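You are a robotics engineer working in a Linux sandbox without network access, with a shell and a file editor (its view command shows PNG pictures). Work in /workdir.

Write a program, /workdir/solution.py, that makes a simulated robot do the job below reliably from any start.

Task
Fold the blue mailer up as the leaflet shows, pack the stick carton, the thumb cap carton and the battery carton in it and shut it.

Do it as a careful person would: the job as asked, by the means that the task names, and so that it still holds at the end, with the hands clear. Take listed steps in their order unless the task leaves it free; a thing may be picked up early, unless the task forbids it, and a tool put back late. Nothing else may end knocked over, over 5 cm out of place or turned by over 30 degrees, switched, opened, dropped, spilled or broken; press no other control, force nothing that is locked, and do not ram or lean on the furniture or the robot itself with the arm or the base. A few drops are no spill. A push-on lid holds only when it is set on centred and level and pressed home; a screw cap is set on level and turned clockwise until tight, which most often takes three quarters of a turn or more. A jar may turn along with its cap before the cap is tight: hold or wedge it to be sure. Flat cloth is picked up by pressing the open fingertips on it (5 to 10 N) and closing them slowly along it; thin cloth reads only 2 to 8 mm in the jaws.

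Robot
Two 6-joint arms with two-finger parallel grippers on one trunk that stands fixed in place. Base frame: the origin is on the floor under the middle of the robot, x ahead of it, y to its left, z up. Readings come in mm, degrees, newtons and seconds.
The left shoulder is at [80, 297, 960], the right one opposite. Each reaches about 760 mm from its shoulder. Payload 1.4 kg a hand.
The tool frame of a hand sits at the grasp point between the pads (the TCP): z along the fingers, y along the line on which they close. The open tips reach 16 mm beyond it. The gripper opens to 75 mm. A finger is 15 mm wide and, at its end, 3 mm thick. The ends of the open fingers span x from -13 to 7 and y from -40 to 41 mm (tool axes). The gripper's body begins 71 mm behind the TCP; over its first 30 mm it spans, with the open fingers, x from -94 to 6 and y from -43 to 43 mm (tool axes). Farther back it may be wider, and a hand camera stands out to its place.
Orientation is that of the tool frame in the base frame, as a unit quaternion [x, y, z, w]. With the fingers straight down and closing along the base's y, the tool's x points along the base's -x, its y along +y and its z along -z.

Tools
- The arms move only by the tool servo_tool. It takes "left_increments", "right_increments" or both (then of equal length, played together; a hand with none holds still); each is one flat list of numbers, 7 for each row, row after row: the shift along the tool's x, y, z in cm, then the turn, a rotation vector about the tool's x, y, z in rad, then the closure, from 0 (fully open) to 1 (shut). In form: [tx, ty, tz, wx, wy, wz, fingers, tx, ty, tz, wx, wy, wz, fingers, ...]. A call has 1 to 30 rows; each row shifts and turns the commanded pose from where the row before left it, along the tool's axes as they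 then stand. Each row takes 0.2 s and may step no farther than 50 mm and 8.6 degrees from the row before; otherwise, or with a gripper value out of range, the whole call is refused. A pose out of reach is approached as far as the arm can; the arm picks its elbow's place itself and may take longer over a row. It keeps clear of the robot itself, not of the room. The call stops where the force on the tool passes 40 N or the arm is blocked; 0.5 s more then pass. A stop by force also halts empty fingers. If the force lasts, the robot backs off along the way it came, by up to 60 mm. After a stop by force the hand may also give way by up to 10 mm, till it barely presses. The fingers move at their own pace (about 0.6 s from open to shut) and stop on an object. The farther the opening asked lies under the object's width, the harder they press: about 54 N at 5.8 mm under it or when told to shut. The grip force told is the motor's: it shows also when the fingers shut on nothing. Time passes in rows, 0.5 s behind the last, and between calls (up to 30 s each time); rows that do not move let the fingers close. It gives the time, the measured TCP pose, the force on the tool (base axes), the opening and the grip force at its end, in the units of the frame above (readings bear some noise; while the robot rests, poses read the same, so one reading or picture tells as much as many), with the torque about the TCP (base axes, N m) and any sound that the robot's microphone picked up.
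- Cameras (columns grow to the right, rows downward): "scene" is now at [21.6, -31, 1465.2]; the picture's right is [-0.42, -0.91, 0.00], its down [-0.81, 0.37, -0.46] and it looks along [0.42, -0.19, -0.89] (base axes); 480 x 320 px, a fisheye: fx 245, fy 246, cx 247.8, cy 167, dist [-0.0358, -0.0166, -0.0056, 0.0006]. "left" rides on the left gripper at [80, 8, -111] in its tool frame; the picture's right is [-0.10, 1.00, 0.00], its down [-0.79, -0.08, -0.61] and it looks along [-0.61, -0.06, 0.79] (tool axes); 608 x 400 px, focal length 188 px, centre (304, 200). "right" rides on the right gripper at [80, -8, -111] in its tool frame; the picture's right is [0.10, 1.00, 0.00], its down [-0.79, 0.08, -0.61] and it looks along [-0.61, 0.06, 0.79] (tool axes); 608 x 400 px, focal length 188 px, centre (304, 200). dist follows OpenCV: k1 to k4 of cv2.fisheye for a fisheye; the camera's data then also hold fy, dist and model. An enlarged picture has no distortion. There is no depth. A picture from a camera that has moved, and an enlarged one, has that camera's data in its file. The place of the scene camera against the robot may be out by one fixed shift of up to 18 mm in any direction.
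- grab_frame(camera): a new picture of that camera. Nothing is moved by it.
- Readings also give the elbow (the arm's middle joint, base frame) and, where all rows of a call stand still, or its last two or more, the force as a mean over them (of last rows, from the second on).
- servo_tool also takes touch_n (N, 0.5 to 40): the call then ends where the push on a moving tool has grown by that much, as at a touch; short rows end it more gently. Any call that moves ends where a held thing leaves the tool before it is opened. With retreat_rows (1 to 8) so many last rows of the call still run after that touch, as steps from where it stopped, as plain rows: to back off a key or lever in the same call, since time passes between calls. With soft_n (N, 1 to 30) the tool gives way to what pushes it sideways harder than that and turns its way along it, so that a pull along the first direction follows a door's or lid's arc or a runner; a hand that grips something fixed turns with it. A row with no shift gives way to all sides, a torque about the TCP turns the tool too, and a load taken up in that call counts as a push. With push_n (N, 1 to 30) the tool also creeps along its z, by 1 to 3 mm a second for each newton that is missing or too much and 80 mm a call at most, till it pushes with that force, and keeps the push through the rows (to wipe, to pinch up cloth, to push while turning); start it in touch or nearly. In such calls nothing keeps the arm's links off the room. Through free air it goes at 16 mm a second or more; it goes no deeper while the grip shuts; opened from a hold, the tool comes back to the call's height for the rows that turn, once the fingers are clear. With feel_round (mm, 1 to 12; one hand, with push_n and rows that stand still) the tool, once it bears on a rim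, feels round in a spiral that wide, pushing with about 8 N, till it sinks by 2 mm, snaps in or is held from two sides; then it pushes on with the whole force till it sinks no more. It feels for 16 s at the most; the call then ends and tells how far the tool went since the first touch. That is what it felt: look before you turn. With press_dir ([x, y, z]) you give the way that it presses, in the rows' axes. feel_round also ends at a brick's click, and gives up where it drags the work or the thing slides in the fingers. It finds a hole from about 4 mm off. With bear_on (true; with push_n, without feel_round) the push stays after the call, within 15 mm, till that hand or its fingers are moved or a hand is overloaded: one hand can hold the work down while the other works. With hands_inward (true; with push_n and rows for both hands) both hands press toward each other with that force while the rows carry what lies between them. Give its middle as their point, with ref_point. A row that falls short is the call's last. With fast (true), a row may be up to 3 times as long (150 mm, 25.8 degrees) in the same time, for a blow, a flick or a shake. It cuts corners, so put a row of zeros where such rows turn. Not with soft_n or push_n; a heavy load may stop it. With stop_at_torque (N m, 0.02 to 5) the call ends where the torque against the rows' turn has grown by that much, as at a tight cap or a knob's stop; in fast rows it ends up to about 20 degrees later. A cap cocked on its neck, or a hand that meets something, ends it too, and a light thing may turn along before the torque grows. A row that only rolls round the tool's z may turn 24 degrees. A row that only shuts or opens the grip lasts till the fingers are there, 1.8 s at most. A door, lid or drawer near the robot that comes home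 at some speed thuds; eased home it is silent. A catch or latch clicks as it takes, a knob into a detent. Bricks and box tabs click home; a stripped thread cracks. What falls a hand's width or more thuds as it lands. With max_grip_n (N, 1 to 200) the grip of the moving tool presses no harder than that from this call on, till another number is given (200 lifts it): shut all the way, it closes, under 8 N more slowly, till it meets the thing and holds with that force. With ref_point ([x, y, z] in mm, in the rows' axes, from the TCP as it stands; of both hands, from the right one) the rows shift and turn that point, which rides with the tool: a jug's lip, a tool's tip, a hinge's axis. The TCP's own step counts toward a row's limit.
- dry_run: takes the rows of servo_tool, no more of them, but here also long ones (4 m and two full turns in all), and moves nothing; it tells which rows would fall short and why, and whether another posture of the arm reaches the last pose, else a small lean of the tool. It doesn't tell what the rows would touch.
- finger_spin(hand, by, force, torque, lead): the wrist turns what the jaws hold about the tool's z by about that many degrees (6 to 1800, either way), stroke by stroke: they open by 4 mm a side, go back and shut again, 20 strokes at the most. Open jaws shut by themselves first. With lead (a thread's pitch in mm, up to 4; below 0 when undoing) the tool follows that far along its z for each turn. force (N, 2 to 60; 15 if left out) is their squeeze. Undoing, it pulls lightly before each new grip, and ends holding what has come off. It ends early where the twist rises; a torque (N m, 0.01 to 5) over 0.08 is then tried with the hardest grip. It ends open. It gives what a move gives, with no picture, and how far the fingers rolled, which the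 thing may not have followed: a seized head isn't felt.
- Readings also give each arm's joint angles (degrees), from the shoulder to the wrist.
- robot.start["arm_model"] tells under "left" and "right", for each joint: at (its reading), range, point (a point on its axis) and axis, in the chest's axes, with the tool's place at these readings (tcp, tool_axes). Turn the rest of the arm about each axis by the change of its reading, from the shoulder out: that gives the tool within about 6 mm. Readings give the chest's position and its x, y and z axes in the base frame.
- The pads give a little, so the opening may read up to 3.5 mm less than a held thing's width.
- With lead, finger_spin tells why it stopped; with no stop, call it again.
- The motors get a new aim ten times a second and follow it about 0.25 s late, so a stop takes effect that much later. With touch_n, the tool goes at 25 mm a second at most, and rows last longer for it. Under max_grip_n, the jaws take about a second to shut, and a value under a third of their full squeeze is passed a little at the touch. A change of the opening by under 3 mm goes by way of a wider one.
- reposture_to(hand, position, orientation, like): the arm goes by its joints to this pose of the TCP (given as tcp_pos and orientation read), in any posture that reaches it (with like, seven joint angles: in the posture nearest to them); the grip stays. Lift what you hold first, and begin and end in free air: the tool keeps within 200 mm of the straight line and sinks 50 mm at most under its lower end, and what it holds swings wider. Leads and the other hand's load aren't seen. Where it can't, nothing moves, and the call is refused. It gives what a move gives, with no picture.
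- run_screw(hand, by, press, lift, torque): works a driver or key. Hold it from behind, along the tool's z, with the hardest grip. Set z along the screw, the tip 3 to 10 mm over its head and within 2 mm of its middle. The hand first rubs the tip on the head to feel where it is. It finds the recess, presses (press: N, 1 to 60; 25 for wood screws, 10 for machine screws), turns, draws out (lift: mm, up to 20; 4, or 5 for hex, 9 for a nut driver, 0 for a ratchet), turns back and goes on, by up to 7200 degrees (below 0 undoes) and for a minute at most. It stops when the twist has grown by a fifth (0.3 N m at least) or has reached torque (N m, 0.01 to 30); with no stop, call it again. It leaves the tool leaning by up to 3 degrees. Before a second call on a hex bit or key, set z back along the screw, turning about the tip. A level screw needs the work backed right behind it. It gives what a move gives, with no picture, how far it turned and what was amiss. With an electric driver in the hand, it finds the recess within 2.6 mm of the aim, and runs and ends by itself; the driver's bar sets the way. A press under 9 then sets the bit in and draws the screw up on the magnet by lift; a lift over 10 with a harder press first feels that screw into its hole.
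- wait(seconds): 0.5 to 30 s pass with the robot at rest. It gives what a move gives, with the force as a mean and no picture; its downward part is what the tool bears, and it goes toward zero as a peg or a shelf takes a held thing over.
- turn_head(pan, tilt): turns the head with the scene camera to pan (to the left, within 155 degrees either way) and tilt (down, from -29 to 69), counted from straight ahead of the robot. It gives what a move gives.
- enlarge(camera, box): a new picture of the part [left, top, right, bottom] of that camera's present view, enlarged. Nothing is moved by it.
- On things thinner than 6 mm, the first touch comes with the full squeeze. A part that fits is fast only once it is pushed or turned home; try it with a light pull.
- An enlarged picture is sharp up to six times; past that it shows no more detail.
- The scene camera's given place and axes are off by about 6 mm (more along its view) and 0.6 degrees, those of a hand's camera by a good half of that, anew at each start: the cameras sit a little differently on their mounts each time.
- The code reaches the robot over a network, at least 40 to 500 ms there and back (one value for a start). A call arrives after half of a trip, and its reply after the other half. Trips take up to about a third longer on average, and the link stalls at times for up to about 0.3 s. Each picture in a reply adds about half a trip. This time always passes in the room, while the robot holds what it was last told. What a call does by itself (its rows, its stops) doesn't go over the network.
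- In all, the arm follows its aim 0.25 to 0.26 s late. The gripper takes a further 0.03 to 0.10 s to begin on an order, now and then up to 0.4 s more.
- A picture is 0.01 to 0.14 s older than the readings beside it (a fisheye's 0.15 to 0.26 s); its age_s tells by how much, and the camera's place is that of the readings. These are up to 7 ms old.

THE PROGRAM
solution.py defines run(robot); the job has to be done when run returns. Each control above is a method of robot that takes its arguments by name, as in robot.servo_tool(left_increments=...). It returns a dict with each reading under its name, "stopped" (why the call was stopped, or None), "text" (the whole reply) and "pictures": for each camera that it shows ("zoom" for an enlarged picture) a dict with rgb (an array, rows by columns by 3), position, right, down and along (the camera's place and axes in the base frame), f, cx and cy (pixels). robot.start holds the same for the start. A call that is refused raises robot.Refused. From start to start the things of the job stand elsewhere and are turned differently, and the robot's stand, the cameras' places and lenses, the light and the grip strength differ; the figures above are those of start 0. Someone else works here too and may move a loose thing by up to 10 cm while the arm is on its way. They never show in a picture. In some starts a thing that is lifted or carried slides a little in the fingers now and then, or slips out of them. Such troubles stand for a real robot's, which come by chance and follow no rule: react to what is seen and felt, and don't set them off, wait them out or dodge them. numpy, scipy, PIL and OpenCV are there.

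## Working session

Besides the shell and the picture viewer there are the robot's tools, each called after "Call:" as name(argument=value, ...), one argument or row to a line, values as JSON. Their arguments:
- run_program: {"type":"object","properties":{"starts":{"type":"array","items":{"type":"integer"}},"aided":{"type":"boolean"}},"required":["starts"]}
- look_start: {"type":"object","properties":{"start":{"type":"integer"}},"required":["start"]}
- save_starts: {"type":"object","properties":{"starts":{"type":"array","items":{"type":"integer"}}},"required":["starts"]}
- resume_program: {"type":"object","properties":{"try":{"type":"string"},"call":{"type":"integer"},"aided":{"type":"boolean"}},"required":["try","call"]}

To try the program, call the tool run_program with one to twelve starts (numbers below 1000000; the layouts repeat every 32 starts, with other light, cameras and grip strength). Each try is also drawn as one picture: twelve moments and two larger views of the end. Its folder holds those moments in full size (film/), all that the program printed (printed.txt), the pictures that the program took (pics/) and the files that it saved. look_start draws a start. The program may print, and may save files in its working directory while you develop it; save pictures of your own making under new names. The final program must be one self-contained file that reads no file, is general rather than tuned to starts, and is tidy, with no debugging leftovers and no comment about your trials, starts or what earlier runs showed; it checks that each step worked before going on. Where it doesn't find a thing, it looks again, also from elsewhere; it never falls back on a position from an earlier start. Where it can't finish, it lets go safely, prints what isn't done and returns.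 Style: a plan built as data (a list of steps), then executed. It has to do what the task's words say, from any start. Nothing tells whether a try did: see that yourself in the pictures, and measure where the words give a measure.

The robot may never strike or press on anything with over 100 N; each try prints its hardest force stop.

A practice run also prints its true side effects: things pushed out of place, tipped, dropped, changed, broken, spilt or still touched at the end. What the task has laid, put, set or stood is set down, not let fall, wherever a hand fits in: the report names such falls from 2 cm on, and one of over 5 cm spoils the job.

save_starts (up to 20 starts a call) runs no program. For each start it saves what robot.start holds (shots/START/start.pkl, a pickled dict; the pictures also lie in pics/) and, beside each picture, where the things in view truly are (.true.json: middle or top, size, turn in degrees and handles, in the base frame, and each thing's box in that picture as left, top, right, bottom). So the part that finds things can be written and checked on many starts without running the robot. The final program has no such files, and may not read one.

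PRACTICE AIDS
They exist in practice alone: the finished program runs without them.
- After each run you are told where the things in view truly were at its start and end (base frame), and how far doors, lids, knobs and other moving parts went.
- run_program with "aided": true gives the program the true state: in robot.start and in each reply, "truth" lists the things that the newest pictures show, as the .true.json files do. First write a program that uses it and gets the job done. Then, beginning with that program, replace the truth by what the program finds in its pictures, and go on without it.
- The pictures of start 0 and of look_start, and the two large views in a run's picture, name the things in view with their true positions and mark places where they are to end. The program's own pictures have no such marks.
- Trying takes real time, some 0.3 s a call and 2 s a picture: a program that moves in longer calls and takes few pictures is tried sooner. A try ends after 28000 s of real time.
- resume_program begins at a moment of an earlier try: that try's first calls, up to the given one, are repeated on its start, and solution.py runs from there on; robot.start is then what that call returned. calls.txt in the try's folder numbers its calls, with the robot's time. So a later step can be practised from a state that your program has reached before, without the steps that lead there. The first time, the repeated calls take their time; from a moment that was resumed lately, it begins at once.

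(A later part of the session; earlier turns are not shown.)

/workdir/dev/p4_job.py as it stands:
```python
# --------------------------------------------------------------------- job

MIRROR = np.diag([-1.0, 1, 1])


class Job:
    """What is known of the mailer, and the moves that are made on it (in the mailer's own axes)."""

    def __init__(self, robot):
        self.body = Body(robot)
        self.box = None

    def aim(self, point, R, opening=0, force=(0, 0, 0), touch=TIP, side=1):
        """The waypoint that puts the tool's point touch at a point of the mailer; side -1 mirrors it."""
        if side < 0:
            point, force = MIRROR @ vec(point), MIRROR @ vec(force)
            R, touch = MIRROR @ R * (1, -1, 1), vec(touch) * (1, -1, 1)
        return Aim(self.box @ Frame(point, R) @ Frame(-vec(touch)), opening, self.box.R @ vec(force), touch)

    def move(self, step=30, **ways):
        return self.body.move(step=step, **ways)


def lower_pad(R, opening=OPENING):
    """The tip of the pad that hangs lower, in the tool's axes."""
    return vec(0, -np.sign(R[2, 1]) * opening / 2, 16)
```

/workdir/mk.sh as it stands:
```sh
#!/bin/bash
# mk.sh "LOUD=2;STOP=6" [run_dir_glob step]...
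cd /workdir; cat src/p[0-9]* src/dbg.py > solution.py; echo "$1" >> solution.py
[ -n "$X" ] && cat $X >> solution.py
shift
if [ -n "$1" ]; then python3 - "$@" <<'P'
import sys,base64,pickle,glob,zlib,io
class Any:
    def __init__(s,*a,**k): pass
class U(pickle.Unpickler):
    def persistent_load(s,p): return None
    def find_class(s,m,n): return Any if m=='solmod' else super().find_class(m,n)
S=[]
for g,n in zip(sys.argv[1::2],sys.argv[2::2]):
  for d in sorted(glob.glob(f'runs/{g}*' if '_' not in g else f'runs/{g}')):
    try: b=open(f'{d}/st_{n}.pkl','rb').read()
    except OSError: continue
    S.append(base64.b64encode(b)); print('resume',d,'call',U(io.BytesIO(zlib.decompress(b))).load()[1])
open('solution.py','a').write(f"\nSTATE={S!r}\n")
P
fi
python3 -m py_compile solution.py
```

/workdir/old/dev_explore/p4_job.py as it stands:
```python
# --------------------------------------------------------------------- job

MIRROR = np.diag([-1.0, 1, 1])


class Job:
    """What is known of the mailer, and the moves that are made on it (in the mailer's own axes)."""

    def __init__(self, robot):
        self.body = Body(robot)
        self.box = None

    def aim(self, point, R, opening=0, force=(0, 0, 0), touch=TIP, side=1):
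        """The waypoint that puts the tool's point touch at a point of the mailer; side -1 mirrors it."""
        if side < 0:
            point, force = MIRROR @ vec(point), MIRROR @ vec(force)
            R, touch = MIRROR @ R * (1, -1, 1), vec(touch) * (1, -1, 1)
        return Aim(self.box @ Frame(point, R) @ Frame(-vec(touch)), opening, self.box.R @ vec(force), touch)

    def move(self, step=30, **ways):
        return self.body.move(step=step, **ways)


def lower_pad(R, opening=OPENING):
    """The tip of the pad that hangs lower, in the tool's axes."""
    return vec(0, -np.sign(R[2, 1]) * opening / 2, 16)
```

```bash
cd /workdir && cat src/p4_job.py src/p5_flat.py
```

```text
# ------------------------------------------------------- hands at the work

ALONG, ACROSS = tool_axes(-Z, X), tool_axes(-Z, -Y)
HEEL = vec(7, 0, 16)
STILL = np.zeros(3)
FULL_GRIP = 200


def turned(R, **angles):
    """Tool axes turned about the mailer's axes, one after the other."""
    for axis, angle in angles.items():
        R = turn(np.eye(3)["xyz".index(axis)] * angle) @ R
    return R


class Hold:
    """A way of holding the mailer down: a pinch on a panel this thick or, with no thickness, a press."""

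    def __init__(self, point, R, force, opening, thickness=0, touch=TIP, way=((0, 0, 100), (0, 0, 12))):
        self.point, self.R, self.force, self.touch = vec(point), R, force, vec(touch)
        self.opening, self.thickness, self.way = opening, thickness, [vec(shift) for shift in way]


class Hand:
    """One hand at work on the mailer. Poses are written for the right hand and mirrored for the left."""

    def __init__(self, job, name):
        self.job, self.name, self.side = job, name, SIDES[name]
        self.arm, self.hold, self.anchor = job.body.arms[name], None, None

    @property
    def other(self):
        return self.job.left if self.side > 0 else self.job.right

    def aim(self, point, R, opening=0, force=STILL, touch=TIP):
        """The waypoint that puts the tool's point touch at a point of the mailer."""
        if self.side < 0:
            point, force = MIRROR @ vec(point), MIRROR @ vec(force)
            R, touch = MIRROR @ R * (1, -1, 1), vec(touch) * (1, -1, 1)
        box = self.anchor or self.job.box
        return Aim(box @ Frame(point, R) @ Frame(-vec(touch)), opening, box.R @ vec(force), touch)

    def go(self, aims, step=30, grip=None):
        self.job.body.move({self.name: aims}, step, grip)

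    def reach(self, aims):
        """These waypoints, with a swing through the air to the first."""
        return self.arm.swing(aims[0]) + aims[1:]

    def miss(self):
        """How far the fingertips are from where they are to be, in the axes that poses are written in."""
        aim = self.arm.aim
        return (self.arm.tool(aim.touch) - aim.tool(aim.touch)) @ self.job.box.R * (self.side, 1, 1)

    def parking(self):
        return self.arm.swing(Aim(Frame((270, -400 * self.side, 970), tool_axes(-Z, -X))))

    def park(self):
        self.release()
        self.go(self.parking())

    def holding(self, force=0, shift=STILL, opening=None, brace=0, **angles):
        hold = self.hold
        if opening is None:
            opening = 0 if hold.thickness else hold.opening
        return self.aim(hold.point + shift, turned(hold.R, **angles), opening, (0, -brace, -force), hold.touch)

    def pinches(self, thickness=BOARD):
        return thickness - 2.2 < self.arm.opening < thickness + 2.5

    def begin(self, hold):
        self.hold, self.anchor = hold, self.job.box

    def take(self, hold):
        """Take this hold, unless the hand has it, and bear down."""
        if self.hold is not hold:
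            self.release()
            self.begin(hold)
            way = self.reach([self.holding(0, shift, hold.opening) for shift in hold.way])
            if hold.thickness:
                way += [self.holding(opening=hold.opening).slowly(10)]
                way += [self.holding(opening=width) for width in (25, 12, 0, 0, 0)]
            else:
                way += [self.holding(2).slowly(), self.holding(5)]
            self.go(way, grip=FULL_GRIP)
        self.bear_down()

    def relieve(self, hold, doubts=()):
        """Have the other hand take this hold, so that this hand is free."""
        self.other.take(hold)
        if self.hold:
            self.release()
            self.job.look(doubts)

    def bear_down(self):
        if self.hold.thickness and not self.pinches(self.hold.thickness):
            self.release()
            raise Failed("the fingers have not got the card")
        self.go([self.holding(self.hold.force)])
        if not self.hold.thickness and self.miss()[2] < -20:
            self.release()
            raise Failed("the fingertips have slid off the card")

    def release(self):
        if self.hold:
            opening = self.hold.thickness + 22 if self.hold.thickness else None
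            way = [self.holding()] * 2 + [self.holding(opening=opening)] * 3 * bool(opening)
            way += [self.holding(0, shift, opening) for shift in self.hold.way[::-1]]
            self.hold = self.anchor = None
            self.go(way, grip=FULL_GRIP)

    def follow(self, box):
        """Tie the hold to where the mailer is seen, keeping the spot of the panel that the fingers are on."""
        self.anchor = box
        aim = self.holding()
        offset = self.arm.tool(aim.touch) - aim.tool(aim.touch)
        offset[2] = np.clip(offset[2], 0, 8) if self.hold.thickness else 0
        if self.hold.thickness:
            offset -= aim.tool.R[:, 1] * (offset @ aim.tool.R[:, 1])
        self.anchor = Frame(box.p + offset, box.R)

    def back_off(self):
        """After a step that went wrong: open a little, draw back along the fingers and rise."""
        self.hold = self.anchor = None
        self.arm.settle()
        tool = self.arm.aim.tool
        if tool.p[2] > self.job.table.height + 200:
            return
        here = Aim(tool, min(OPENING, self.arm.opening + 14))
        back = here.shifted(-50 * tool.R[:, 2])
        self.go([here] * 3 + [back.slowly(12), back.shifted(Z * 70)], grip=FULL_GRIP)


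class Job:
    """The robot and what it knows of the table, the mailer and the cartons."""

    def __init__(self, robot):
        self.body = Body(robot)
        self.right, self.left = Hand(self, "right"), Hand(self, "left")
        self.hands = (self.right, self.left)
        self.table, self.box, self.home = Table(USUAL_TABLE), None, STILL
        self.angles = dict.fromkeys(PANELS, 0.0)
        self.cartons = [Carton("stick carton", "orange", (62, 36, 17)),
                        Carton("thumb cap carton", "green", (52, 40, 16)),
                        Carton("battery carton", "white", (56, 36, 16))]
        self.packed, self.work_area = [], None

    def together(self, way, step=30):
        self.body.move({hand.name: way(hand) for hand in self.hands}, step)

    def station(self, x, y, from_front, from_right):
        """A place for the mailer: this far from the robot, or as much farther as the table's edges ask for."""
        return level_frame(max(x + self.home[0], self.table.front + from_front),
                           max(y + self.home[1], self.table.right + from_right), self.table.height, -90)

    def is_at(self, station, reach, angle):
        return (np.linalg.norm(self.box.p - station.p) < reach
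                and abs(turn_of(self.box.R @ station.R.T)[2]) < angle)

    def look_at_blank(self):
        """Find the flat blank. Its known size and its lying level correct the head's camera."""
        for attempt in range(3):
            if attempt or self.box is None:
                self.box = self.table.find_blank(self.body.picture("scene"))
            if self.box is not None:
                seen, _, count = fit_flat(self.body.close_up(self.box((0, 60, 0)), 290), self.box)
                if count > 250:
                    self.box = level_frame(*seen.p[:2], self.table.height, heading(seen.R[:, 0]))
                    self.body.correct_head(self.box @ seen.inverse())
                    return
        raise Failed("the flat blank is not in sight")

    def look(self, doubts=()):
        """See where the mailer stands and how the panels named in doubts, each with its range, are folded."""
        view = self.body.close_up(self.box((0, 40, 40)), 250)
        self.box, self.angles, misfit = fit_mailer(view, self.box, self.angles, dict(doubts))
        for hand in self.hands:
            if hand.hold:
                hand.follow(self.box)
        return misfit

    def look_for(self, carton):
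        """Find a carton on the table."""
        near = self.table.find_carton(self.body.picture("scene"), carton)
        carton.frame = None if near is None else carton.fit(self.body.close_up(near, 130), near)
        if carton.frame is None:
            raise Failed(f"the {carton.name} is not in sight")


USUAL_TABLE = 740.0


# ---------------------------------------------------- looking and laying out

def flat_station(job):
    """The front wall's edge is to lie well on the table or well beyond its edge, so that a fingertip gets at it."""
    return job.station(372, 50, 62 if job.table.front > 270 else 150, 205)


def tilt_station(job):
    return job.station(352, 60, -20, 205)


def front_station(job):
    return job.station(392, 50, 55, 205)


def work_station(job):
    return job.station(392, 15, 55, 150)


def packing_station(job):
    return job.station(405, 100, 70, 215) @ Frame(R=turn(Z * 22))


def survey(job):
    job.together(Hand.parking)
    job.body.face(3, 62)
    job.look_at_blank()
    job.table.measure(job.body.picture("scene"))


def calibrate_hands(job, outlooks):
    """Let each hand's camera see the blank from several poses."""
    for hand in job.hands:
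        for pose in outlooks:
            aim = outlook(hand.arm, job.box, *pose)
            if aim:
                hand.go(hand.reach([aim, aim]))
                sight_blank(job.body, hand.arm, job.box)
        hand.park()
    job.home = np.mean([hand.arm.tool.p - hand.arm.reading.p for hand in job.hands], axis=0)


def calibrated(job):
    """The blank has stayed where it was, and both hands have seen it."""
    before = job.box
    job.look_at_blank()
    if not job.is_at(before, 3, 1):
        for hand in job.hands:
            hand.arm.sightings = [seen for seen in hand.arm.sightings if seen[0] is not before]
        return False
    return all(sum(seen[0] is before for seen in hand.arm.sightings) >= 2 for hand in job.hands)


def slide_blank(job):
    """Press a fingertip of each hand on the blank, and slide and turn it toward its place, stroke by stroke."""
    goal = flat_station(job)
    for _ in range(7):
        if job.is_at(goal, 12, 3):
            return
        start = job.box
        end = start.toward(goal, min(1, 50 / (abs(turn_of(goal.R @ start.R.T)[2]) + 1e-6)))
        middle = start.toward(end, 0.5)

        def touching(hand, share, force=0, up=0, pull=0):
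            spot = middle.inverse()(middle((0, 30, BOARD)) - 100 * hand.side * Y)
            point, way = start.toward(end, share)(spot) + up * Z, end(spot) - start(spot)
            out = (point - shoulder(hand.name)) * (1, 1, 0)
            R = tool_axes(lean(heading(out), np.interp(np.linalg.norm(out), (300, 650), (5, 42))), -out)
            push = pull * way / max(10, np.linalg.norm(way)) - force * Z
            return Aim(Frame(point, R) @ Frame(-HEEL), 0, push, HEEL)

        job.together(lambda hand: hand.reach([touching(hand, 0, up=70), touching(hand, 0, up=12)])
                     + [touching(hand, 0, 1).slowly()] + [touching(hand, 0, 7)] * 2)
        job.together(lambda hand: [touching(hand, share, 7, pull=3) for share in np.linspace(0, 1, 8)]
                     + [touching(hand, 1, 7, pull=3), touching(hand, 1, 7), touching(hand, 1)], step=12)
        job.together(lambda hand: [touching(hand, 1, up=10), touching(hand, 1, up=70)])
        job.together(Hand.parking)
        job.box = end
        job.look_at_blank()


# ----------------------------------------------------------------- cartons

PAD = vec(0, 0, 9)
CARTON_GRIP = 20
LEANING = {"back": (75, 95), "lid": (-45, 30)}
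BEDS = (vec(-27, 2, 3), vec(27, 2, 3), vec(0, 2, 20))


def distance(point):
    return np.linalg.norm((point - shoulder("right"))[:2])


def carton_grip(frame, pitch, opening=0, up=0):
    """The fingers across a carton, the hand leaning by pitch toward the carton's +x end."""
    return Aim(frame @ Frame((0, 0, 12 + up), turned(ALONG, y=pitch)) @ Frame(-PAD), opening, touch=PAD)


def pitches(arm, frame, up):
    """The leans at which the arm reaches a carton that lies so, and can raise it."""
    return [pitch for pitch in (*range(-10, 45, 5), 44, 47)
            if arm.margin([carton_grip(frame, pitch), carton_grip(frame, pitch, up=up)]) > 5]


def grips(arm, frame):
    """The ways of taking a carton that lies so: by which of its ends the hand stands, and its lean."""
    return [(end, pitch) for end in (0, 180) for pitch in pitches(arm, frame @ Frame(R=turn(Z * end)), 50)]


def choose_grip(takes, puts):
    """The best pair of a way of taking and a lean for setting down; they may differ a little."""
    options = [(3 * abs(put - pitch) + abs(pitch - 27), end, pitch, put) for end, pitch in takes for put in puts
               if abs(put - pitch) <= 17]
    return min(options)[1:] if options else None


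def pick_up(job, carton, end, pitch):
    hand = job.right

    def grip(opening, up=0):
        return carton_grip(carton.frame @ Frame(R=turn(Z * end)), pitch, opening, up)

    wide = carton.size[1] + 26
    hand.go(hand.reach([grip(wide, 50)] * 2), grip=FULL_GRIP)
    look_again(job, carton)
    hand.go([grip(wide, 25), grip(wide).slowly(8)])
    hand.go([grip(0)] * 6 + [grip(0, 40).slowly(15)], grip=CARTON_GRIP)
    check_held(hand, carton)


def look_again(job, carton):
    """See with the hand's camera that the carton still lies where it did."""
    seen = carton.fit(job.body.picture("right"), carton.frame.p)
    if seen is None or np.linalg.norm(seen.p - carton.frame.p) > 15:
        raise Failed(f"the {carton.name} is not where it was")
    carton.frame = level_frame(*seen.p, heading(carton.frame.R[:, 0])
                               + wrap(heading(seen.R[:, 0]) - heading(carton.frame.R[:, 0]), 180))


def check_held(hand, carton):
    if abs(hand.arm.opening - carton.size[1]) > 6:
        raise Failed(f"the {carton.name} is not in the fingers")


def work_area(job):
    """The cells of the table that the blank or a low hand will pass over."""
    stations = [job.box, flat_station(job), tilt_station(job)]
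    area = job.table.under_blank([a.toward(b, share) for a, b in zip(stations, stations[1:])
                                  for share in np.linspace(0, 1, 30)])
    for station in (tilt_station(job), front_station(job), work_station(job)):
        job.table.fill(area, station([(0, -110, 0), (340, -110, 0), (340, 62, 0), (0, 62, 0)]))
    return cv2.dilate(area, cv2.getStructuringElement(cv2.MORPH_ELLIPSE, (7, 7)))


def overlaps(job, area, carton, frame, grown=(0, 0)):
    return job.table.sample(area, frame(carton.footprint(grown))).any()


def under_others(job, carton):
    area = np.zeros(job.table.SHAPE, np.uint8)
    for other in job.cartons:
        if other is not carton and other not in job.packed:
            job.table.fill(area, other.frame(other.outline((6, 6))))
    return area


def carry_aside(job, carton, within=np.inf):
    """Carry a carton to the nearest place out of the work's way; False if there is none to be reached."""
    hand, table = job.right, job.table
    takes, taken, barred = grips(hand.arm, carton.frame), under_others(job, carton), job.work_area | 1 - table.top
    spots = [vec(x, y, table.height) for x in np.arange(table.front + 40, 720, 6)
             for y in np.arange(table.right + 24, table.right + 200, 12)]
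    for place in (level_frame(*spot, 180) for spot in sorted(spots, key=distance) if distance(spot) < within):
        if takes and not overlaps(job, barred, carton, place) and not overlaps(job, taken, carton, place, (0, 16)):
            choice = choose_grip(takes, pitches(hand.arm, place, 45))
            if choice:
                break
    else:
        return False
    end, pitch, put = choice
    pick_up(job, carton, end, pitch)
    hand.go(hand.reach([carton_grip(place, put, up=45)]))
    check_held(hand, carton)
    down, wide = carton_grip(place, put, up=carton.size[0] / 2 * sin(abs(put - pitch))), carton.size[1] + 14
    hand.go([down.shifted(Z * 10), down.slowly(), down.shifted(STILL, -Z)])
    hand.go([down.opened(wide)] * 3 + [carton_grip(place, put, wide, 50)], grip=FULL_GRIP)
    carton.frame = place
    return True


def draw_near(job, carton, mailer):
    """Press a fingertip on a carton that lies too far off to be gripped, and slide it nearer; False if not."""
    hand, start = job.right, carton.frame
    out = heading(start.p - shoulder("right"))
    barred = under_others(job, carton) | mailer | 1 - job.table.top
    shifts = [length * vec(cos(out + aside), sin(out + aside), 0) for length in range(-50, -160, -15)
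              for aside in (0, 15, -15, 30, -30, 45, 60)]
    for shift in shifts:
        if grips(hand.arm, Frame(start.p + 0.75 * shift, start.R)) and not any(
                overlaps(job, barred, carton, Frame(start.p + share * shift, start.R)) for share in (0.4, 0.7, 1)):
            break
    else:
        return False

    def touching(tilt, share=0.0, force=0, up=0):
        R = tool_axes(lean(out, tilt), lean(out - 90, 90))
        point = carton.frame.p + 10 * unit(shift) + share * shift + Z * (carton.size[2] + up)
        return Aim(Frame(point, R) @ Frame(-TIP), 0, force * (0.4 * unit(shift) * (share > 0) - Z))

    tilt = next((tilt for tilt in range(30, 64, 3) if hand.arm.margin([touching(tilt), touching(tilt, up=40)]) > 4), 0)
    if not tilt:
        return False
    hand.go(hand.reach([touching(tilt, up=40)] * 2))
    look_again(job, carton)
    hand.go([touching(tilt, up=10), touching(tilt).slowly(), touching(tilt, 0, 4)]
            + [touching(tilt, share, 4).slowly(10) for share in (0.05, 1)]
            + [touching(tilt, 1)] * 2 + [touching(tilt, 1, up=50)])
    return True


def find_cartons(job):
    """The cartons that are not packed yet, as they lie now, the nearest first."""
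    job.right.park()
    cartons = [carton for carton in job.cartons if carton not in job.packed]
    for carton in cartons:
        job.look_for(carton)
    return sorted(cartons, key=lambda carton: distance(carton.frame.p))


def clear_cartons(job):
    """Move the cartons that are in the work's way to the side of the table."""
    job.work_area = work_area(job)
    core = cv2.erode(job.work_area, np.ones((5, 5)))
    for _ in range(10):
        cartons = find_cartons(job)
        misplaced = [carton for carton in cartons if overlaps(job, core, carton, carton.frame)]
        if not misplaced:
            return
        blank = job.table.under_blank([job.box])
        if not (sum(carry_aside(job, carton) for carton in misplaced)
                or any(draw_near(job, carton, blank) for carton in misplaced if not grips(job.right.arm, carton.frame))
                or any(carry_aside(job, carton, distance(carton.frame.p) - 10) for carton in cartons)):
            break
    raise Failed("there is no room for the cartons")


def note_packed(job):
    """Count as packed each carton of whose colour a wide patch shows in the box's opening."""
    job.right.park()
    job.look(LEANING)
    view = job.body.close_up(job.box((0, 0, 40)), 130)
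    opening = job.box(np.moveaxis(np.mgrid[-76:77:2, -46:47:2, 72:73][..., 0], 0, -1))
    for carton in job.cartons:
        patch = cv2.blur(view.sample(np.float32(view.carton(carton.colour)), opening), (13, 13), borderType=0).max()
        print("   patch", carton.colour, round(float(patch), 2))  # DBG
        if patch > 0.5 and carton not in job.packed:
            job.packed.append(carton)


def pack(job, number):
    """Set the nearest carton down on the next bed in the box."""
    hand, bed = job.right, BEDS[number]

    def place(pitch):
        return job.box @ level_frame(*bed + 1.5 * (pitch - 30) * Y, -90)

    if len(job.packed) > number:
        return
    for _ in range(4):
        carton = find_cartons(job)[0]
        choice = choose_grip(grips(hand.arm, carton.frame),
                             [put for put in (20, 25, 30, 35) if put in pitches(hand.arm, place(put), 92 - bed[2])])
        if choice:
            break
        box = np.zeros(job.table.SHAPE, np.uint8)
        job.table.fill(box, job.box([(-110, -70, 0), (110, -70, 0), (110, 70, 0), (-110, 70, 0)]))
        if not (carry_aside(job, carton) or draw_near(job, carton, box)):
            break
    if not choice:
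        raise Failed(f"the {carton.name} is out of reach")
    end, pitch, put = choice
    pick_up(job, carton, end, pitch)
    over = carton_grip(place(put), put, up=92 - bed[2])
    beside = over.shifted(job.box.R @ vec(205 - bed[0], -20, 0))
    hand.go(hand.reach([beside, over]))
    check_held(hand, carton)
    down = carton_grip(place(put), put, up=1 + carton.size[0] / 2 * sin(abs(put - pitch)))
    wide = carton.size[1] + 6
    hand.go([down.shifted(Z * 15).slowly(12), down.slowly()])
    hand.go([down.opened(wide)] * 3 + [over.opened(wide).slowly(12), beside.opened(wide)], grip=FULL_GRIP)
    note_packed(job)
```

```bash
cd /workdir && cat src/p6_fold.py
```

```text
# ------------------------------------------------------- folding the mailer

ON_BASE = Hold((62, 10, 3), turned(ALONG, y=43), 23, 60, touch=HEEL)
BEHIND_CREASE = Hold((58, 116, 3), turned(ALONG, y=30, x=1.5), 22, OPENING, touch=(7, 37.5, 16),
                     way=((0, 0, 90), (0, 0, 12)))
ON_SIDE = Hold((158, 0, 3), turned(ALONG, y=38), 22, 70, touch=(6, 0, 15))
ON_RIM = Hold((83, -22, 74), turned(ACROSS, x=22, y=24), 20, 0, touch=HEEL, way=((28, 0, 70), (10, 0, 25), (3, 0, 8)))
FRONT_TOP = Hold((40, -53, 71.5), turned(ALONG, y=28), 3, 40, BOARD, touch=(0, 1.5, -6), way=((0, 0, 90), (0, 0, 40)))
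FRONT_END = Hold((54, -51.5, 51), turned(ALONG, y=40), 12, 40, BOARD, way=((90, -15, 110), (0, 0, 70), (0, 0, 35)))
FRONT_CORNER = Hold((52, -51.5, 60), turned(ALONG, y=53), 18, 36, BOARD, way=((110, 0, 60), (35, 0, 40), (10, 0, 22)))
BACK_EAR = Hold((85, 26.5, 39.5), turned(ACROSS, x=46), 15, 36, BOARD, way=((0, -60, 67),))
SIDE_WALL = Hold((84.8, -3, 38), turned(ACROSS, x=37), 14, 40, 9.5, way=((80, -40, 110), (0, -20, 70), (0, 0, 40)))

SHUTTING = {"lid": (-30, 95), "tuck": (40, 100)}


def springs(angle):
    """The part (in radians) of a first bend by this angle that a crease springs back by."""
    return np.radians(min(angle, 0.44 * angle + 5.5))


def resistance(angle):
    """How hard a fresh crease resists a bend by this angle, in the measure of springs."""
    return np.interp(angle, (0, 10, 22, 90, 150), (0, 0.45, 0.72, 0.8, 1.25))


def lid_frame(lid, wall=90):
    return hinge((0, 51.5, 1.5), X, wall) @ hinge((0, 122.3, 1.5), X, lid)


def tuck_frame(lid, tuck, wall=90):
    return lid_frame(lid, wall) @ hinge((0, 221.9, 1.5), X, tuck)


def carry_mailer(job, hand, station, doubts=()):
    """Move the mailer over the table by the panel that the hand pinches."""
    for _ in range(3):
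        if job.is_at(station, 10, 3):
            break
        way = [hand.holding(), hand.holding(0, 8 * Z)]
        hand.anchor, job.box = station @ job.box.inverse() @ hand.anchor, station
        hand.go(way + [hand.holding(0, 8 * Z).slowly(12), hand.holding(3).slowly()])
        job.look(doubts)
    hand.bear_down()


def at_front_edge(hand, angle, depth, tilt, push=0, down=0, opening=OPENING, shift=STILL):
    """One pad at the front wall's edge, its tip this deep below it, pushing toward the crease."""
    along, up = vec(0, -cos(angle), sin(angle)), vec(0, sin(angle), cos(angle))
    R = turned(ALONG, y=np.interp(angle, (20, 60), (20, 28)), x=tilt)
    force = -push * along + np.interp(angle, (0, 12, 40, 90), (0, 2, 3, 3.5)) * up * (push > 0) - down * Z
    return hand.aim(vec(40, -51.5, 1.5) + 70.8 * along - 1.5 * up + shift, R, opening, force,
                    (7 - 7 * depth / 22, max(opening, 3) / 2, 16 - depth))


def lift_front(job):
    """Set a fingertip on the table, push it against the front wall's edge and draw the edge up a little."""
    hand, holder = job.left, job.right

    def lifting(angle, push=0, down=0, shift=STILL):
        return at_front_edge(hand, angle, 0, 4 - angle / 2, push, down, shift=shift)

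    holder.take(ON_BASE)
    hand.go(hand.reach([lifting(0, shift=(0, -7, 60)), lifting(0, shift=(0, -7, 10))])
            + [lifting(0, shift=(0, -7, -1)).slowly(), lifting(0, 0, 1.5, -7 * Y), lifting(0, 0, 1).slowly(2)],
            grip=FULL_GRIP)
    job.body.move({hand.name: [lifting(0, push, 1) for push in (4, 7, 10, 11, 11)]
                   + [lifting(angle, 11).slowly(8) for angle in (0, 1, *range(2, 33, 2))],
                   holder.name: [holder.holding(ON_BASE.force, brace=brace) for brace in (0, 0, 2, 4, 6)]})
    job.body.move({hand.name: [lifting(28, 11), lifting(22, 8), lifting(16, 4), lifting(14),
                               lifting(14, shift=-12 * Y).slowly(), lifting(14, shift=(0, -12, 40))],
                   holder.name: [holder.holding(ON_BASE.force, brace=brace) for brace in (6, 4, 2, 0)]})
    job.angles["front"] = 10
    job.look({"front": (0, 30)})


def raise_front(job):
    """Get a pad below the lifted edge of the front wall, push the wall upright, and pinch it."""
    if job.angles["front"] < 6:
        lift_front(job)
    hand, first = job.left, max(job.angles["front"], 6)

    def raising(angle, push=0, opening=OPENING, shift=STILL):
        depth = np.interp(angle, (45, 85), (min(20, 72 * sin(first) - 1), 22))
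        return at_front_edge(hand, angle, depth, np.interp(angle, (30, 90), (16, 0)), push, 0, opening, shift)

    job.right.take(ON_BASE)
    hand.begin(FRONT_TOP)
    hand.go(hand.reach([raising(first, shift=(0, -12, 40)), raising(first, shift=(0, -12, 10))])
            + [raising(first, shift=-12 * Y).slowly(), raising(first).slowly(), raising(first, 4), raising(first, 7)]
            + [raising(angle, np.interp(angle, (30, 50, 80), (7, 4, 0.1))) for angle in np.arange(first + 3, 90, 3)]
            + [raising(90, 0.1, opening) for opening in (OPENING, 55, 40, 30, 20, 10, 0, 0, 0)], grip=FULL_GRIP)
    hand.bear_down()
    job.angles["front"] = 88
    job.right.release()
    job.look()


def fold_back(job):
    """Hold the back wall down and turn the base over it by the front wall; set the base down again."""
    hand, holder = job.left, job.right

    def tilted(tilt, pitch, force):
        top = vec(40, 51.5 - 103 * cos(tilt), 1.5 + 103 * sin(tilt)) + turn(X * pitch) @ vec(0, -1.5, 70)
        return hand.aim(top, turned(FRONT_TOP.R, x=pitch), 0, force, FRONT_TOP.touch)

    def bending(tilt, onto_crease=0):
        bend = springs(tilt) + np.radians(np.interp(tilt, (0, 50, 90, 150), (-42, 8, 25, 45)))
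        push = 0.5 + 2.72 * bend + np.interp(tilt, (130, 155), (0, 4))
        return tilted(tilt, np.interp(tilt, (80, 135), (0, -3)),
                      turn(-X * tilt) @ vec(0, onto_crease, push))

    carry_mailer(job, hand, tilt_station(job))
    holder.take(BEHIND_CREASE)
    hand.go([bending(tilt) for tilt in range(5, 121, 5)] + [bending(120, 8)] * 2)
    way = [holder.holding(0, shift) for shift in (STILL, STILL, 8 * Z, (50, 45, 28), (180, 55, 128), (290, -60, 178))]
    holder.hold = holder.anchor = None
    holder.go(way)
    hand.go([bending(tilt, 7) for tilt in range(125, 146, 5)])
    job.body.wait(30)
    hand.go([tilted(tilt, np.interp(tilt, (0, 20, 60, 100, 140), (10, 28, 42, 40, 0)),
                    -Z * np.interp(tilt, (40, 70, 100, 140), (4, 3, 2, 6))) for tilt in range(140, -1, -5)]
            + [hand.holding(6)])
    job.angles["back"] = 65
    job.look({"back": (0, 95)})


def overfold_front(job):
    """Bend the front wall far inward, so that it stays upright; pinch it again by its end."""
    hand = job.left

    def pushing(angle, force=0, opening=30, gap=0):
        up, out = vec(0, -cos(angle), sin(angle)), vec(0, -sin(angle), -cos(angle))
        drag = np.interp(angle, (90, 110, 140), (1, 2, 0)) * (force > 3)
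        return hand.aim(vec(30, -51.5, 1.5) + 53 * up + (1.5 + gap) * out, FRONT_TOP.R, opening,
                        -force * out - drag * up, (5, opening / 2, 16))

    def effort(angle):
        return 5.3 * min(springs(angle), np.radians(angle - 48)) + np.interp(angle, (125, 155), (0, 9))

    carry_mailer(job, hand, front_station(job), {"back": (40, 95)})
    job.right.take(ON_SIDE)
    hand.begin(FRONT_END)
    hand.go([pushing(90, 2, 0)] * 2 + [pushing(90, 3, opening) for opening in (15, 30, 30)]
            + [pushing(angle, effort(angle)) for angle in range(95, 156, 5)])
    job.body.wait(15)
    hand.go([pushing(angle, (angle - 90) / 10) for angle in range(150, 89, -10)] + [pushing(90, gap=13)]
            + [hand.holding(opening=30).slowly(12)] + [hand.holding(opening=width) for width in (20, 10, 0, 0, 0)])
    hand.bear_down()
    job.right.release()
    job.angles.update({"right front ear": -20, "left front ear": -20})
    carry_mailer(job, hand, work_station(job), {"back": (40, 95), "right front ear": (-40, 10),
                                                "left front ear": (-40, 10)})


def fold_ear(job, hand, wall):
    """Push an ear far inward with the shut fingers while the other hand holds the front wall."""
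    end, name = (1 if wall == "back" else -1), f"{hand.name} {wall} ear"

    def pushing(angle, force=0, gap=0, shift=STILL):
        along, out = vec(cos(angle), -end * sin(angle), 0), vec(sin(angle), end * cos(angle), 0)
        if wall == "back":
            R = turned(ACROSS, y=52, z=np.interp(angle, (-30, 60, 150), (0, -8, -35)))
            gap += np.interp(angle, (0, 90, 150), (8, 3, 7))
        else:
            R = turned(ALONG, y=45, z=np.interp(angle, (0, 90, 150), (-32, -15, 8)))
            gap += np.interp(angle, (0, 90, 150), (6, 6, 8))
        slope = turn(X * end * (job.angles[wall] - 90))
        height, down = np.interp(angle, (20, 90), (15, 20)), np.interp(angle, (50, 90), (0.3, 0))
        return hand.aim(vec(85, 51.5 * end, 1.5) + slope @ (height * Z + 37 * along + gap * out) + shift, R, 0,
                        -force * (out + down * Z))

    hand.relieve(FRONT_END, {"back": (40, 95)})
    first, last = int(min(job.angles[name], 0)) - 5, 153 if wall == "back" else 145
    hand.go(hand.reach([pushing(first, gap=14, shift=(50, 0, 35)), pushing(first, gap=14), pushing(first)])
            + [pushing(angle, 0.5 + 3.2 * resistance(angle - first)) for angle in range(first + 4, last + 1, 4)])
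    job.body.wait(4)
    hand.go([pushing(angle, (angle - 90) / 20) for angle in range(last - 5, 89, -10)]
            + [pushing(85, gap=15), pushing(85, gap=15, shift=(50, 0, 70))])
    job.angles[name] = 85
    job.look({name: (-30, 120), "back": (40, 95)})


def raise_back(job, hand):
    """Pinch a back ear and pull the back wall upright by it."""
    def by_ear(wall, opening=0, force=0, back=0):
        slope = hinge((0, 51.5, 1.5), X, wall - 90)
        R = slope.R @ BACK_EAR.R
        return hand.aim(slope(BACK_EAR.point) - back * R[:, 2], R, opening, -force * Z)

    hand.relieve(FRONT_END, {"back": (40, 95)})
    first = job.angles["back"]
    hand.begin(BACK_EAR)
    hand.go(hand.reach([by_ear(first, 36, back=70), by_ear(first, 36, back=40)]) + [by_ear(first, 36).slowly(10)]
            + [by_ear(first, opening) for opening in (25, 12, 0, 0, 0)], grip=FULL_GRIP)
    hand.go([by_ear(wall, force=(wall - first) / 4) for wall in np.linspace(first, 90, 6)])
    hand.bear_down()
    hand.other.release()
    job.angles.update({"back": 88, f"{hand.name} back ear": 90})
    job.look({"back": (50, 100), "front": (60, 100)})


def side_axes(pitch):
    return turned(ACROSS, x=np.interp(pitch, (50, 55), (37, 28)), y=pitch)


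def under_side(hand, angle, opening=0, force=1.5, out=0, up=0):
    """A fingertip under the side flap, which is raised by this angle."""
    radius = np.interp(angle, (20, 70, 97), (116, 110, 103))
    return hand.aim((88.2 + radius * cos(angle) + out, -3, 1.5 + radius * sin(angle) + up),
                    side_axes(np.interp(angle, (35, 70), (55, 50))), opening,
                    force * vec(-sin(angle), 0, cos(angle)), (0, opening / 2, 16))


def way_under_side(hand):
    return [under_side(hand, 5, 0, 0, out, up) for out, up in ((72, 60), (62, 5), (57, 0))]


def astride(hand, pitch, width, height, force=(-3, 0, -2), opening=None):
    """The fingers astride the side wall, this far apart, the outer pad on its outside."""
    return hand.aim((89.7, -4, height), side_axes(pitch), width if opening is None else opening, force,
                    (0, -width / 2, 16))


def loosen_side(job, hand, hold):
    """While the other hand lifts the mailer, get under the side flap; bend it up so that it stays off the table."""
    holder, wall = hand.other, f"{hand.name} wall"
    hand.relieve(hold)
    above, low, lowest = way_under_side(hand)
    job.body.move({holder.name: [holder.holding(), holder.holding(0, 30 * Z, y=8).slowly(8)],
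                   hand.name: hand.reach([above])})
    hand.go([low, lowest.slowly(), under_side(hand, 5, 0, 0).slowly(8)])
    holder.go([holder.holding(0, 5 * Z).slowly(8), holder.holding().slowly(), holder.holding(hold.force)])
    job.angles[wall] = 12
    job.look({wall: (0, 25)})
    hand.go([under_side(hand, angle) for angle in range(12, 61, 6)], step=12)
    hand.go([under_side(hand, angle, 0, 0) for angle in range(50, 9, -10)] + [low, above])
    job.angles[wall] = 25
    job.look({wall: (0, 50)})


def roll_side(job, hand, hold):
    """Raise the outer wall and roll the inner wall down over the ears."""
    hand.relieve(hold)
    above, low, lowest = way_under_side(hand)
    hand.go(hand.reach([above, low]) + [lowest.slowly(), under_side(hand, 5, 0, 0).slowly(12)])
    hand.go([under_side(hand, angle) for angle in range(12, 73, 6)]
            + [under_side(hand, *pose) for pose in ((78, 30), (84, 60), (97, 60))]
            + [astride(hand, *pose) for pose in ((50, 60, 52), (40, 58, 42), (25, 49, 38), (10, 38, 28), (3, 34, 22),
                                                 (0, 34, 12, (-1, 0, -3)))], step=12)
    lock_side(job, hand)


def lock_side(job, hand):
    """Squeeze the double wall, draw the inner wall down and press on the top till the tab clicks into its slot."""
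    def on_top(height, force=0, y=-10):
        return hand.aim((84, y, height), turned(ALONG, y=20, x=18), 0, -force * Z, (3, 0, 16))

    hand.go([astride(hand, 0, width, 20, -X) for width in (26, 18)] + [astride(hand, 0, 12, 20, STILL, 0)] * 5
            + [astride(hand, 0, 10, 20, STILL, 13)] * 3, grip=26)
    hand.go([astride(hand, 0, 10, 24, STILL, opening) for opening in (13, 0, 0, 0, 0, 0)]
            + [astride(hand, 0, 10, height, -force * Z, 0)
               for height, force in ((22, 5), (18, 10), (14, 14), (11, 16), (10, 16), (10, 16))], grip=6)
    hand.go([astride(hand, 0, 10, 13, STILL, opening) for opening in (0, 25, 25, 25, 25)]
            + [astride(hand, 0, 10, 100, STILL, 25).shifted(job.box.R @ Y * -25)], grip=FULL_GRIP)
    hand.go([on_top(100, y=-25), on_top(86), on_top(75, 2).slowly()] + [on_top(75, 27)] * 3
            + [on_top(75), on_top(110)])
    job.angles.update({f"{hand.name} {panel}": 90 for panel in ("wall", "top", "inner", "front ear", "back ear")})


def open_wide(job):
    """Bend the lid back to make room for the hand, and stand the box where the cartons can be put in."""
    hand = job.right

    def pushing(lid, force=0, gap=0):
        frame = lid_frame(lid)
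        return hand.aim(frame((55, 187, BOARD + gap)), turned(ALONG, y=35, x=45 + lid / 5), 0, -force * frame.R[:, 2],
                        (3, 0, 16))

    hand.relieve(SIDE_WALL)
    hand.go(hand.reach([pushing(0, gap=25), pushing(0, gap=5)])
            + [pushing(-lid, 3 * resistance(lid)) for lid in range(0, 53, 4)], step=12)
    job.body.wait(2)
    hand.go([pushing(lid) for lid in (-40, -25, -10)] + [pushing(0, gap=25)])
    hand.park()
    job.angles.update({"back": 84, "lid": -22})
    carry_mailer(job, job.left, packing_station(job), LEANING)
    job.left.park()
    job.look(LEANING)


def fold_tuck(job):
    """Pinch the tuck flap and bend it far over, the lid leaning back."""
    hand = job.right

    def by_tuck(lid, tuck, opening=0, back=0, force=0):
        wall, slant = np.interp(lid, (0, 14), (job.angles["back"], 90)), np.interp(tuck, (0, 100), (46, 80))
        frame = tuck_frame(lid, tuck, wall)
        R = lid_frame(max(0, lid + tuck + wall - 90)).R @ tool_axes((-cos(slant), -sin(slant), 0), X)
        return hand.aim(frame((38, 254.9, 1.5)) - back * R[:, 2], R, opening, force * vec(0, cos(lid), sin(lid)))

    def bending(tuck):
        lid = np.interp(tuck, (0, 40, 130), (first, min(first, -8), -42))
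        return by_tuck(lid, tuck, force=2.4 * springs(tuck) + 2.8 * springs(-lid))

    job.left.take(FRONT_CORNER)
    carry_mailer(job, job.left, work_station(job), LEANING)
    job.look(LEANING)
    first = job.angles["lid"]
    hand.go(hand.reach([by_tuck(first, 0, 40, 55).shifted(job.box.R @ X * 20), by_tuck(first, 0, 40, 45)])
            + [by_tuck(first, 0, 40).slowly(10)] + [by_tuck(first, 0, opening) for opening in (25, 12, 0, 0, 0)],
            grip=FULL_GRIP)
    if not hand.pinches():
        raise Failed("the fingers have not got the tuck flap")
    hand.go([bending(tuck) for tuck in range(5, 131, 5)])
    job.body.wait(15)
    hand.go([by_tuck(*angles) for angles in np.linspace((-42, 130), (14, 66), 12)]
            + [by_tuck(4, 66, opening) for opening in (0, 30, 30, 30)] + [by_tuck(4, 66, 30, 50)])
    job.angles.update({"lid": 0, "tuck": 68})
    job.look({**LEANING, "tuck": (0, 100)})


def fold_wing(job, hand):
    """Push a wing of the lid round with one pad and squeeze it against the lid."""
    def pushing(angle, force=0, gap=0, shift=STILL):
        along, out = vec(cos(angle), -sin(angle), 0), vec(sin(angle), cos(angle), 0)
        gap += np.interp(angle, (0, 30, 90, 120), (9, 4, 1.5, 1.5))
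        point = vec(76.7, 51.5, 103) + np.interp(angle, (90, 150), (38, 34)) * along + gap * out + shift
        opening = np.interp(angle, (20, 80), (10, 56))
        if angle > 80:
            opening = min(opening, np.interp(angle, (90, 115), (90, 53.5)) - point[1])
        R = turned(ALONG, y=64, z=np.interp(angle, (0, 110), (-8, -3)))
        return hand.aim(point, R, opening, -force * out, (0, opening / 2, 16))

    def effort(angle):
        return 0.5 + 3.75 * resistance(angle) * np.interp(angle, (100, 135), (1, 0.4))

    hand.relieve(FRONT_CORNER)
    hand.go(hand.reach([pushing(0, gap=18, shift=(50, 0, 70)), pushing(0, gap=18, shift=40 * X), pushing(0, gap=18)])
            + [pushing(angle, effort(angle) * (angle > 0)) for angle in range(0, 91, 5)], grip=FULL_GRIP)
    hand.go([pushing(angle, effort(angle)) for angle in range(95, 161, 5)], step=12)
    job.body.wait(6)
    hand.go([pushing(angle) for angle in range(150, 89, -10)] + [pushing(88, gap=25), pushing(88, gap=70)])
    name = f"{hand.name} wing"
    job.angles[name] = 92
    job.look({**LEANING, name: (0, 120)})


def shut_lid(job):
    """Span lid and tuck flap, bring them over with the flap squeezed in, and press the lid down."""
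    hand = job.right

    def spanning(lid, tuck, opening=None, force=0, pull=0, up=0, pitch=None):
        front, rear = tuck_frame(lid, tuck)((20, 261.9, 0)), lid_frame(lid)((20, 190.3, 0))
        on_lid = pitch is not None
        pitch = pitch if on_lid else heading((rear - front)[1:])
        opening = opening or np.linalg.norm(rear - front)
        R = turned(ALONG, y=np.interp(pitch, (-50, -20, 10), (65, 54, 36)), x=pitch,
                   z=np.interp(pitch, (-50, -10), (-15, 0)))
        away = turn(X * pitch) @ Z
        return hand.aim((rear if on_lid else (front + rear) / 2) + up * away, R, opening,
                        -force * away - pull * vec(0, cos(lid), sin(lid)), (7, -opening / 2 * on_lid, 16))

    job.left.take(ON_RIM)
    if hand.hold:
        hand.release()
    job.look(SHUTTING)
    lid, tuck = job.angles["lid"], job.angles["tuck"]
    hand.go(hand.reach([spanning(lid, tuck, OPENING, up=up).shifted(job.box.R @ X * aside)
                        for up, aside in ((10, 100), (14, 50), (8, 0))])
            + [spanning(lid, tuck, OPENING).slowly(8), spanning(lid, tuck)], grip=FULL_GRIP)
    hand.go([spanning(*angles, force=1.5, pull=1) for angles in np.linspace((lid, tuck + 4), (40, 100), 10)]
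            + [spanning(42, angle, force=1.5, pull=1) for angle in (104, 108, 112, 116, 120, 120, 120)]
            + [spanning(angle, 120, force=1.5, pull=1.5) for angle in range(45, 61, 3)], step=12)
    hand.go([spanning(62, 105, opening, 3, pitch=pitch) for opening, pitch in ((55, 18), (65, 8), (OPENING, 0))]
            + [spanning(angle, 100, OPENING, 5, pitch=0).slowly(6) for angle in range(66, 91, 4)]
            + [spanning(90, 90, OPENING, 14, pitch=0)] * 3)
    job.body.wait(10)
    hand.go([spanning(90, 90, OPENING, up=up, pitch=0) for up in (0, 100)])
    job.angles.update({"back": 90, "lid": 90, "tuck": 90})
    job.left.release()
    job.together(Hand.parking)
    job.look(SHUTTING)
```

```bash
cd /workdir && cat src/p7_plan.py src/dbg.py
```

```text
# ---------------------------------------------------------------- the plan

ATTEMPTS = 4


class Step:
    """One step of the plan.

    An action raises Failed if it sees that it cannot go on; check tells afterward whether it worked. Before
    another attempt, review takes a fresh look at whatever the failed one may have changed."""

    def __init__(self, name, action, check, review):
        self.name, self.action, self.check, self.review = name, action, check, review


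def make_plan(job):
    right, left = job.right, job.left

    def step(name, action, *arguments, check=lambda: True, review=lambda: None):
        return Step(name, lambda: action(job, *arguments), check, review)

    def fold(name, panel, least, action, *arguments, **doubts):
        return step(name, action, *arguments, check=lambda: job.angles[panel] >= least,
                    review=lambda: job.look({panel: (-30, 120), **doubts}))

    def roll(hand, hold, clicks):
        return step(f"roll the {hand.name} wall over", roll_side, hand, hold, check=lambda: job.body.clicks >= clicks,
                    review=lambda: job.look({f"{hand.name} {part}": (0, 110) for part in ("wall", "top", "inner")}))

    def packing(word, number):
        return step(f"pack the {word} carton", pack, number, check=lambda: len(job.packed) > number,
                    review=lambda: note_packed(job))

    return [
        step("find the blank", survey),
        step("calibrate the hands", calibrate_hands, OUTLOOKS[:4], check=lambda: calibrated(job)),
        step("clear the cartons away", clear_cartons),
        step("lay the blank square", slide_blank, check=lambda: job.is_at(flat_station(job), 20, 6),
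             review=job.look_at_blank),
        step("calibrate the hands at the work", calibrate_hands, OUTLOOKS, check=lambda: calibrated(job)),
        fold("lift the front wall's edge", "front", 6, lift_front),
        fold("raise the front wall", "front", 80, raise_front),
        fold("fold the back wall up", "back", 52, fold_back),
        fold("fold the front wall up", "front", 80, overfold_front),
        *(fold(f"fold the {hand.name} {wall} ear in", f"{hand.name} {wall} ear", 55, fold_ear, hand, wall)
          for hand in (right, left) for wall in ("back", "front")),
        fold("loosen the left side flap", "left wall", 14, loosen_side, left, FRONT_END),
        fold("set the back wall upright", "back", 78, raise_back, right),
        roll(left, BACK_EAR, 1),
        fold("loosen the right side flap", "right wall", 14, loosen_side, right, SIDE_WALL),
        roll(right, SIDE_WALL, 2),
        step("open the box wide", open_wide, check=lambda: job.angles["back"] + job.angles["lid"] < 76,
             review=lambda: job.look(LEANING)),
        *(packing(word, number) for number, word in enumerate(("first", "second", "third"))),
        fold("fold the tuck flap", "tuck", 48, fold_tuck, **LEANING),
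        *(fold(f"fold the {hand.name} wing", f"{hand.name} wing", 70, fold_wing, hand) for hand in (right, left)),
        fold("shut the lid", "lid", 80, shut_lid),
    ]


def perform(job, step):
    """Try a step till its check passes; the reason if it never does."""
    for attempt in range(ATTEMPTS):
        try:
            if attempt:
                step.review()
            step.action()
            if step.check():
                return None
            reason = "its check failed"
        except Failed as failure:
            reason = str(failure)
            recover(job)
    return reason


def recover(job, let_go=False):
    """Bring the hands that hold nothing, or both, out of the work."""
    for hand in job.hands:
        if let_go or not hand.hold:
            for action in (hand.release, hand.back_off, hand.park):
                try:
                    action()
                except Failed:
                    continue


def run(robot):
    job = Job(robot)
    plan = make_plan(job)
    for number, step in enumerate(plan):
        reason = perform(job, step)
        if reason:
            recover(job, let_go=True)
            print(f"Could not {step.name}: {reason}.")
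            print("Not done:", ", ".join(later.name for later in plan[number:]))
            return
    print("The mailer is folded, packed and shut.")


# ================================================================== DEBUG
import pickle,base64,sys,zlib,types,copy,traceback,time as _time
np.set_printoptions(precision=0,suppress=True,linewidth=170)
_m=types.ModuleType('solmod'); sys.modules['solmod']=_m
for _k,_v in list(globals().items()):
    if isinstance(_v,type) and _v.__module__==Frame.__module__ and _v is not Frame: _v.__module__='solmod'; setattr(_m,_k,_v)
Frame.__module__='solmod'; _m.Frame=Frame
_out=open('log.txt','w'); _print=print
def print(*a,**k):
    _print(*a,**k,file=_out); _out.flush()
STATE=None; FIRST=None; STOP=None; LOUD=0; TRIES=None; EXTRA=None
def short(n): return ''.join(w[0] for w in n.split()).upper().replace('BM','')
CODE={'FW':'front','BW':'back','L':'lid','TF':'tuck'}
for _s in('left','right'):
    for _c,_n in(('FE','front ear'),('BE','back ear'),('OW','wall'),('WT','top'),('IW','inner'),('LW','wing')): CODE[_s[0].upper()+_c]=f'{_s} {_n}'
NAME={v:k for k,v in CODE.items()}; KNOWN={}; LAST={}
def tthing(name): return KNOWN.get(name)
def tangles(full=False):
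    o=[]
    for n,t in sorted(KNOWN.items()):
        if 'now' in t and (abs(t['now']-LAST.get(n,0))>3 or full and abs(t['now'])>3): o.append(f"{short(n)}={t['now']:.0f}"); LAST[n]=t['now']
    t=tthing('blue mailer')
    return (f"M({t['centre'][0]:.0f},{t['centre'][1]:.0f},{t['yaw']+90:.0f})"+(f" t{t['tilt']:.0f}" if t['tilt']>2 else '')+' ' if t else '')+' '.join(o)
class Spy:
    def __init__(s,r): s.r=r; s.start=r.start; s.n=0; s.see(r.start)
    def see(s,r): KNOWN.update({t['name']:t for t in r.get('truth') or []})
    def __getattr__(s,k):
        def f(**kw):
            s.n+=1; r=getattr(s.r,k)(**kw)
            for l in r.get('text','').splitlines():
                if k in('servo_tool','wait') and not l.startswith(('left_','right_','chest','head','time','stops so')) and 'joints allow' not in l and l.strip(): print('   >>',s.n,l[:120])
            s.see(r); return r
        return f
class _P(pickle.Pickler):
    def persistent_id(s,o):
        if isinstance(o,Spy): return 'spy'
        if isinstance(o,Hold): return [k for k,v in globals().items() if v is o][0]
class _U(pickle.Unpickler):
    def persistent_load(s,p): return SPY if p=='spy' else globals()[p]
def save_state(job,i):
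    import io
    b=job.body; keep=b.reply,b.wide; b.reply=None
    if b.wide: b.wide=copy.copy(b.wide); b.wide.rgb=np.zeros(b.wide.rgb.shape,np.uint8); b.wide.blue=None
    f=io.BytesIO(); _P(f).dump((job,SPY.n,i,DBG)); b.reply,b.wide=keep
    open(f'st_{i}.pkl','wb').write(zlib.compress(f.getvalue()))
DBG={'off':np.zeros(3)}
def box_err(job):
    t=tthing('blue mailer')
    if not t: return ''
    e=(job.box.p-DBG['off']-t['centre'])@job.box.R
    return f"e({e[0]:.0f},{e[1]:.0f},{wrap(heading(job.box.R[:,0])-t['yaw']):.0f})"
_look=Job.look
def look(job,doubts=(),*a,**k):
    r=_look(job,doubts,*a,**k)
    tr={CODE.get(short(n)):t['now'] for n,t in KNOWN.items() if 'now' in t}
    if LOUD>=1: print('    look',SPY.n,box_err(job),' '.join(f"{NAME[n]}={job.angles[n]:.0f}/{tr.get(n,np.nan):.0f}" for n in dict(doubts)),f'mis{job.misfit if hasattr(job,"misfit") else r:.0f}')
    return r
Job.look=look
_blank=Job.look_at_blank
def look_at_blank(job):
    _blank(job); t=tthing('blue mailer')
    if t: DBG['off']=job.box.p-t['centre']
Job.look_at_blank=look_at_blank
_go=Hand.go
_recover=recover
def recover(job,*a,**k):
    e=sys.exc_info()
    if e[1]: print('  ! failed',SPY.n,str(e[1])[:90],[f'{f.name}:{f.lineno}' for f in traceback.extract_tb(e[2])[1:] if f.name not in('<lambda>','go','move','look')][:3],tangles())
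    _recover(job,*a,**k)
def run(robot):
    global SPY,ATTEMPTS
    import io
    SPY=Spy(robot); first=0; t0=_time.time()
    if TRIES: ATTEMPTS=TRIES
    if STATE and robot.start['time']>1:
        job,SPY.n,first,d=min((_U(io.BytesIO(zlib.decompress(base64.b64decode(s)))).load() for s in STATE),key=lambda s:sum(np.linalg.norm(a.reading.p-robot.start[h+'_tcp_pos']) for h,a in s[0].body.arms.items()))
        DBG.update(d); job.body.reply=robot.start
        if FIRST is not None: first=FIRST
    else: job=Job(SPY)
    SPY.job=job
    if EXTRA: return EXTRA(job)
    for i,step in list(enumerate(make_plan(job)))[first:STOP]:
        save_state(job,i); chk=step.check
        def check():
            ok=chk()
            if not ok: print('  ! check',SPY.n,tangles())
            return ok
        step.check=check
        reason=perform(job,step)
        if LOUD or reason: print(f'{i} {step.name[:26]} c{SPY.n} {_time.time()-t0:.0f}s',reason or '',tangles())
        if reason: _print(i,step.name,reason); return
    _print('END'); save_state(job,i+1); print('END',SPY.n,f'{_time.time()-t0:.0f}s',tangles(True))
SPLIT={}
def go(h,aims,*a,**k):
    f=sys._getframe(1).f_code.co_name; n=SPLIT.get(f)
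    if not n: return _go3(h,f,aims,*a,**k)
    for i in range(0,len(aims),n): _go3(h,f,aims[i:i+n],*a,pic=True,**k)
def _go3(h,f,*a,pic=False,**k):
    _go(h,*a,**k)
    if pic or LOUD>=3 and h.job.box and f not in('park','release','calibrate_hands'): h.job.body.close_up((h.job.box((0,20,50))+h.arm.tool.p)/2,170); h.job.body.wait(0.5)
    if LOUD>=2 and h.job.box: print(f'      {SPY.n} {h.name[0]} {f}',h.job.box.inverse()(h.arm.aim.tool(h.arm.aim.touch))*(h.side,1,1) if pic else '',h.miss(),'F',h.arm.force@h.job.box.R*(h.side,1,1),f'w{h.arm.opening:.1f}',tangles())
Hand.go=go
```

```bash
cd /workdir && ./mk.sh "LOUD=2" && cp -r src keep/src_100
```

```text
(no output)
```

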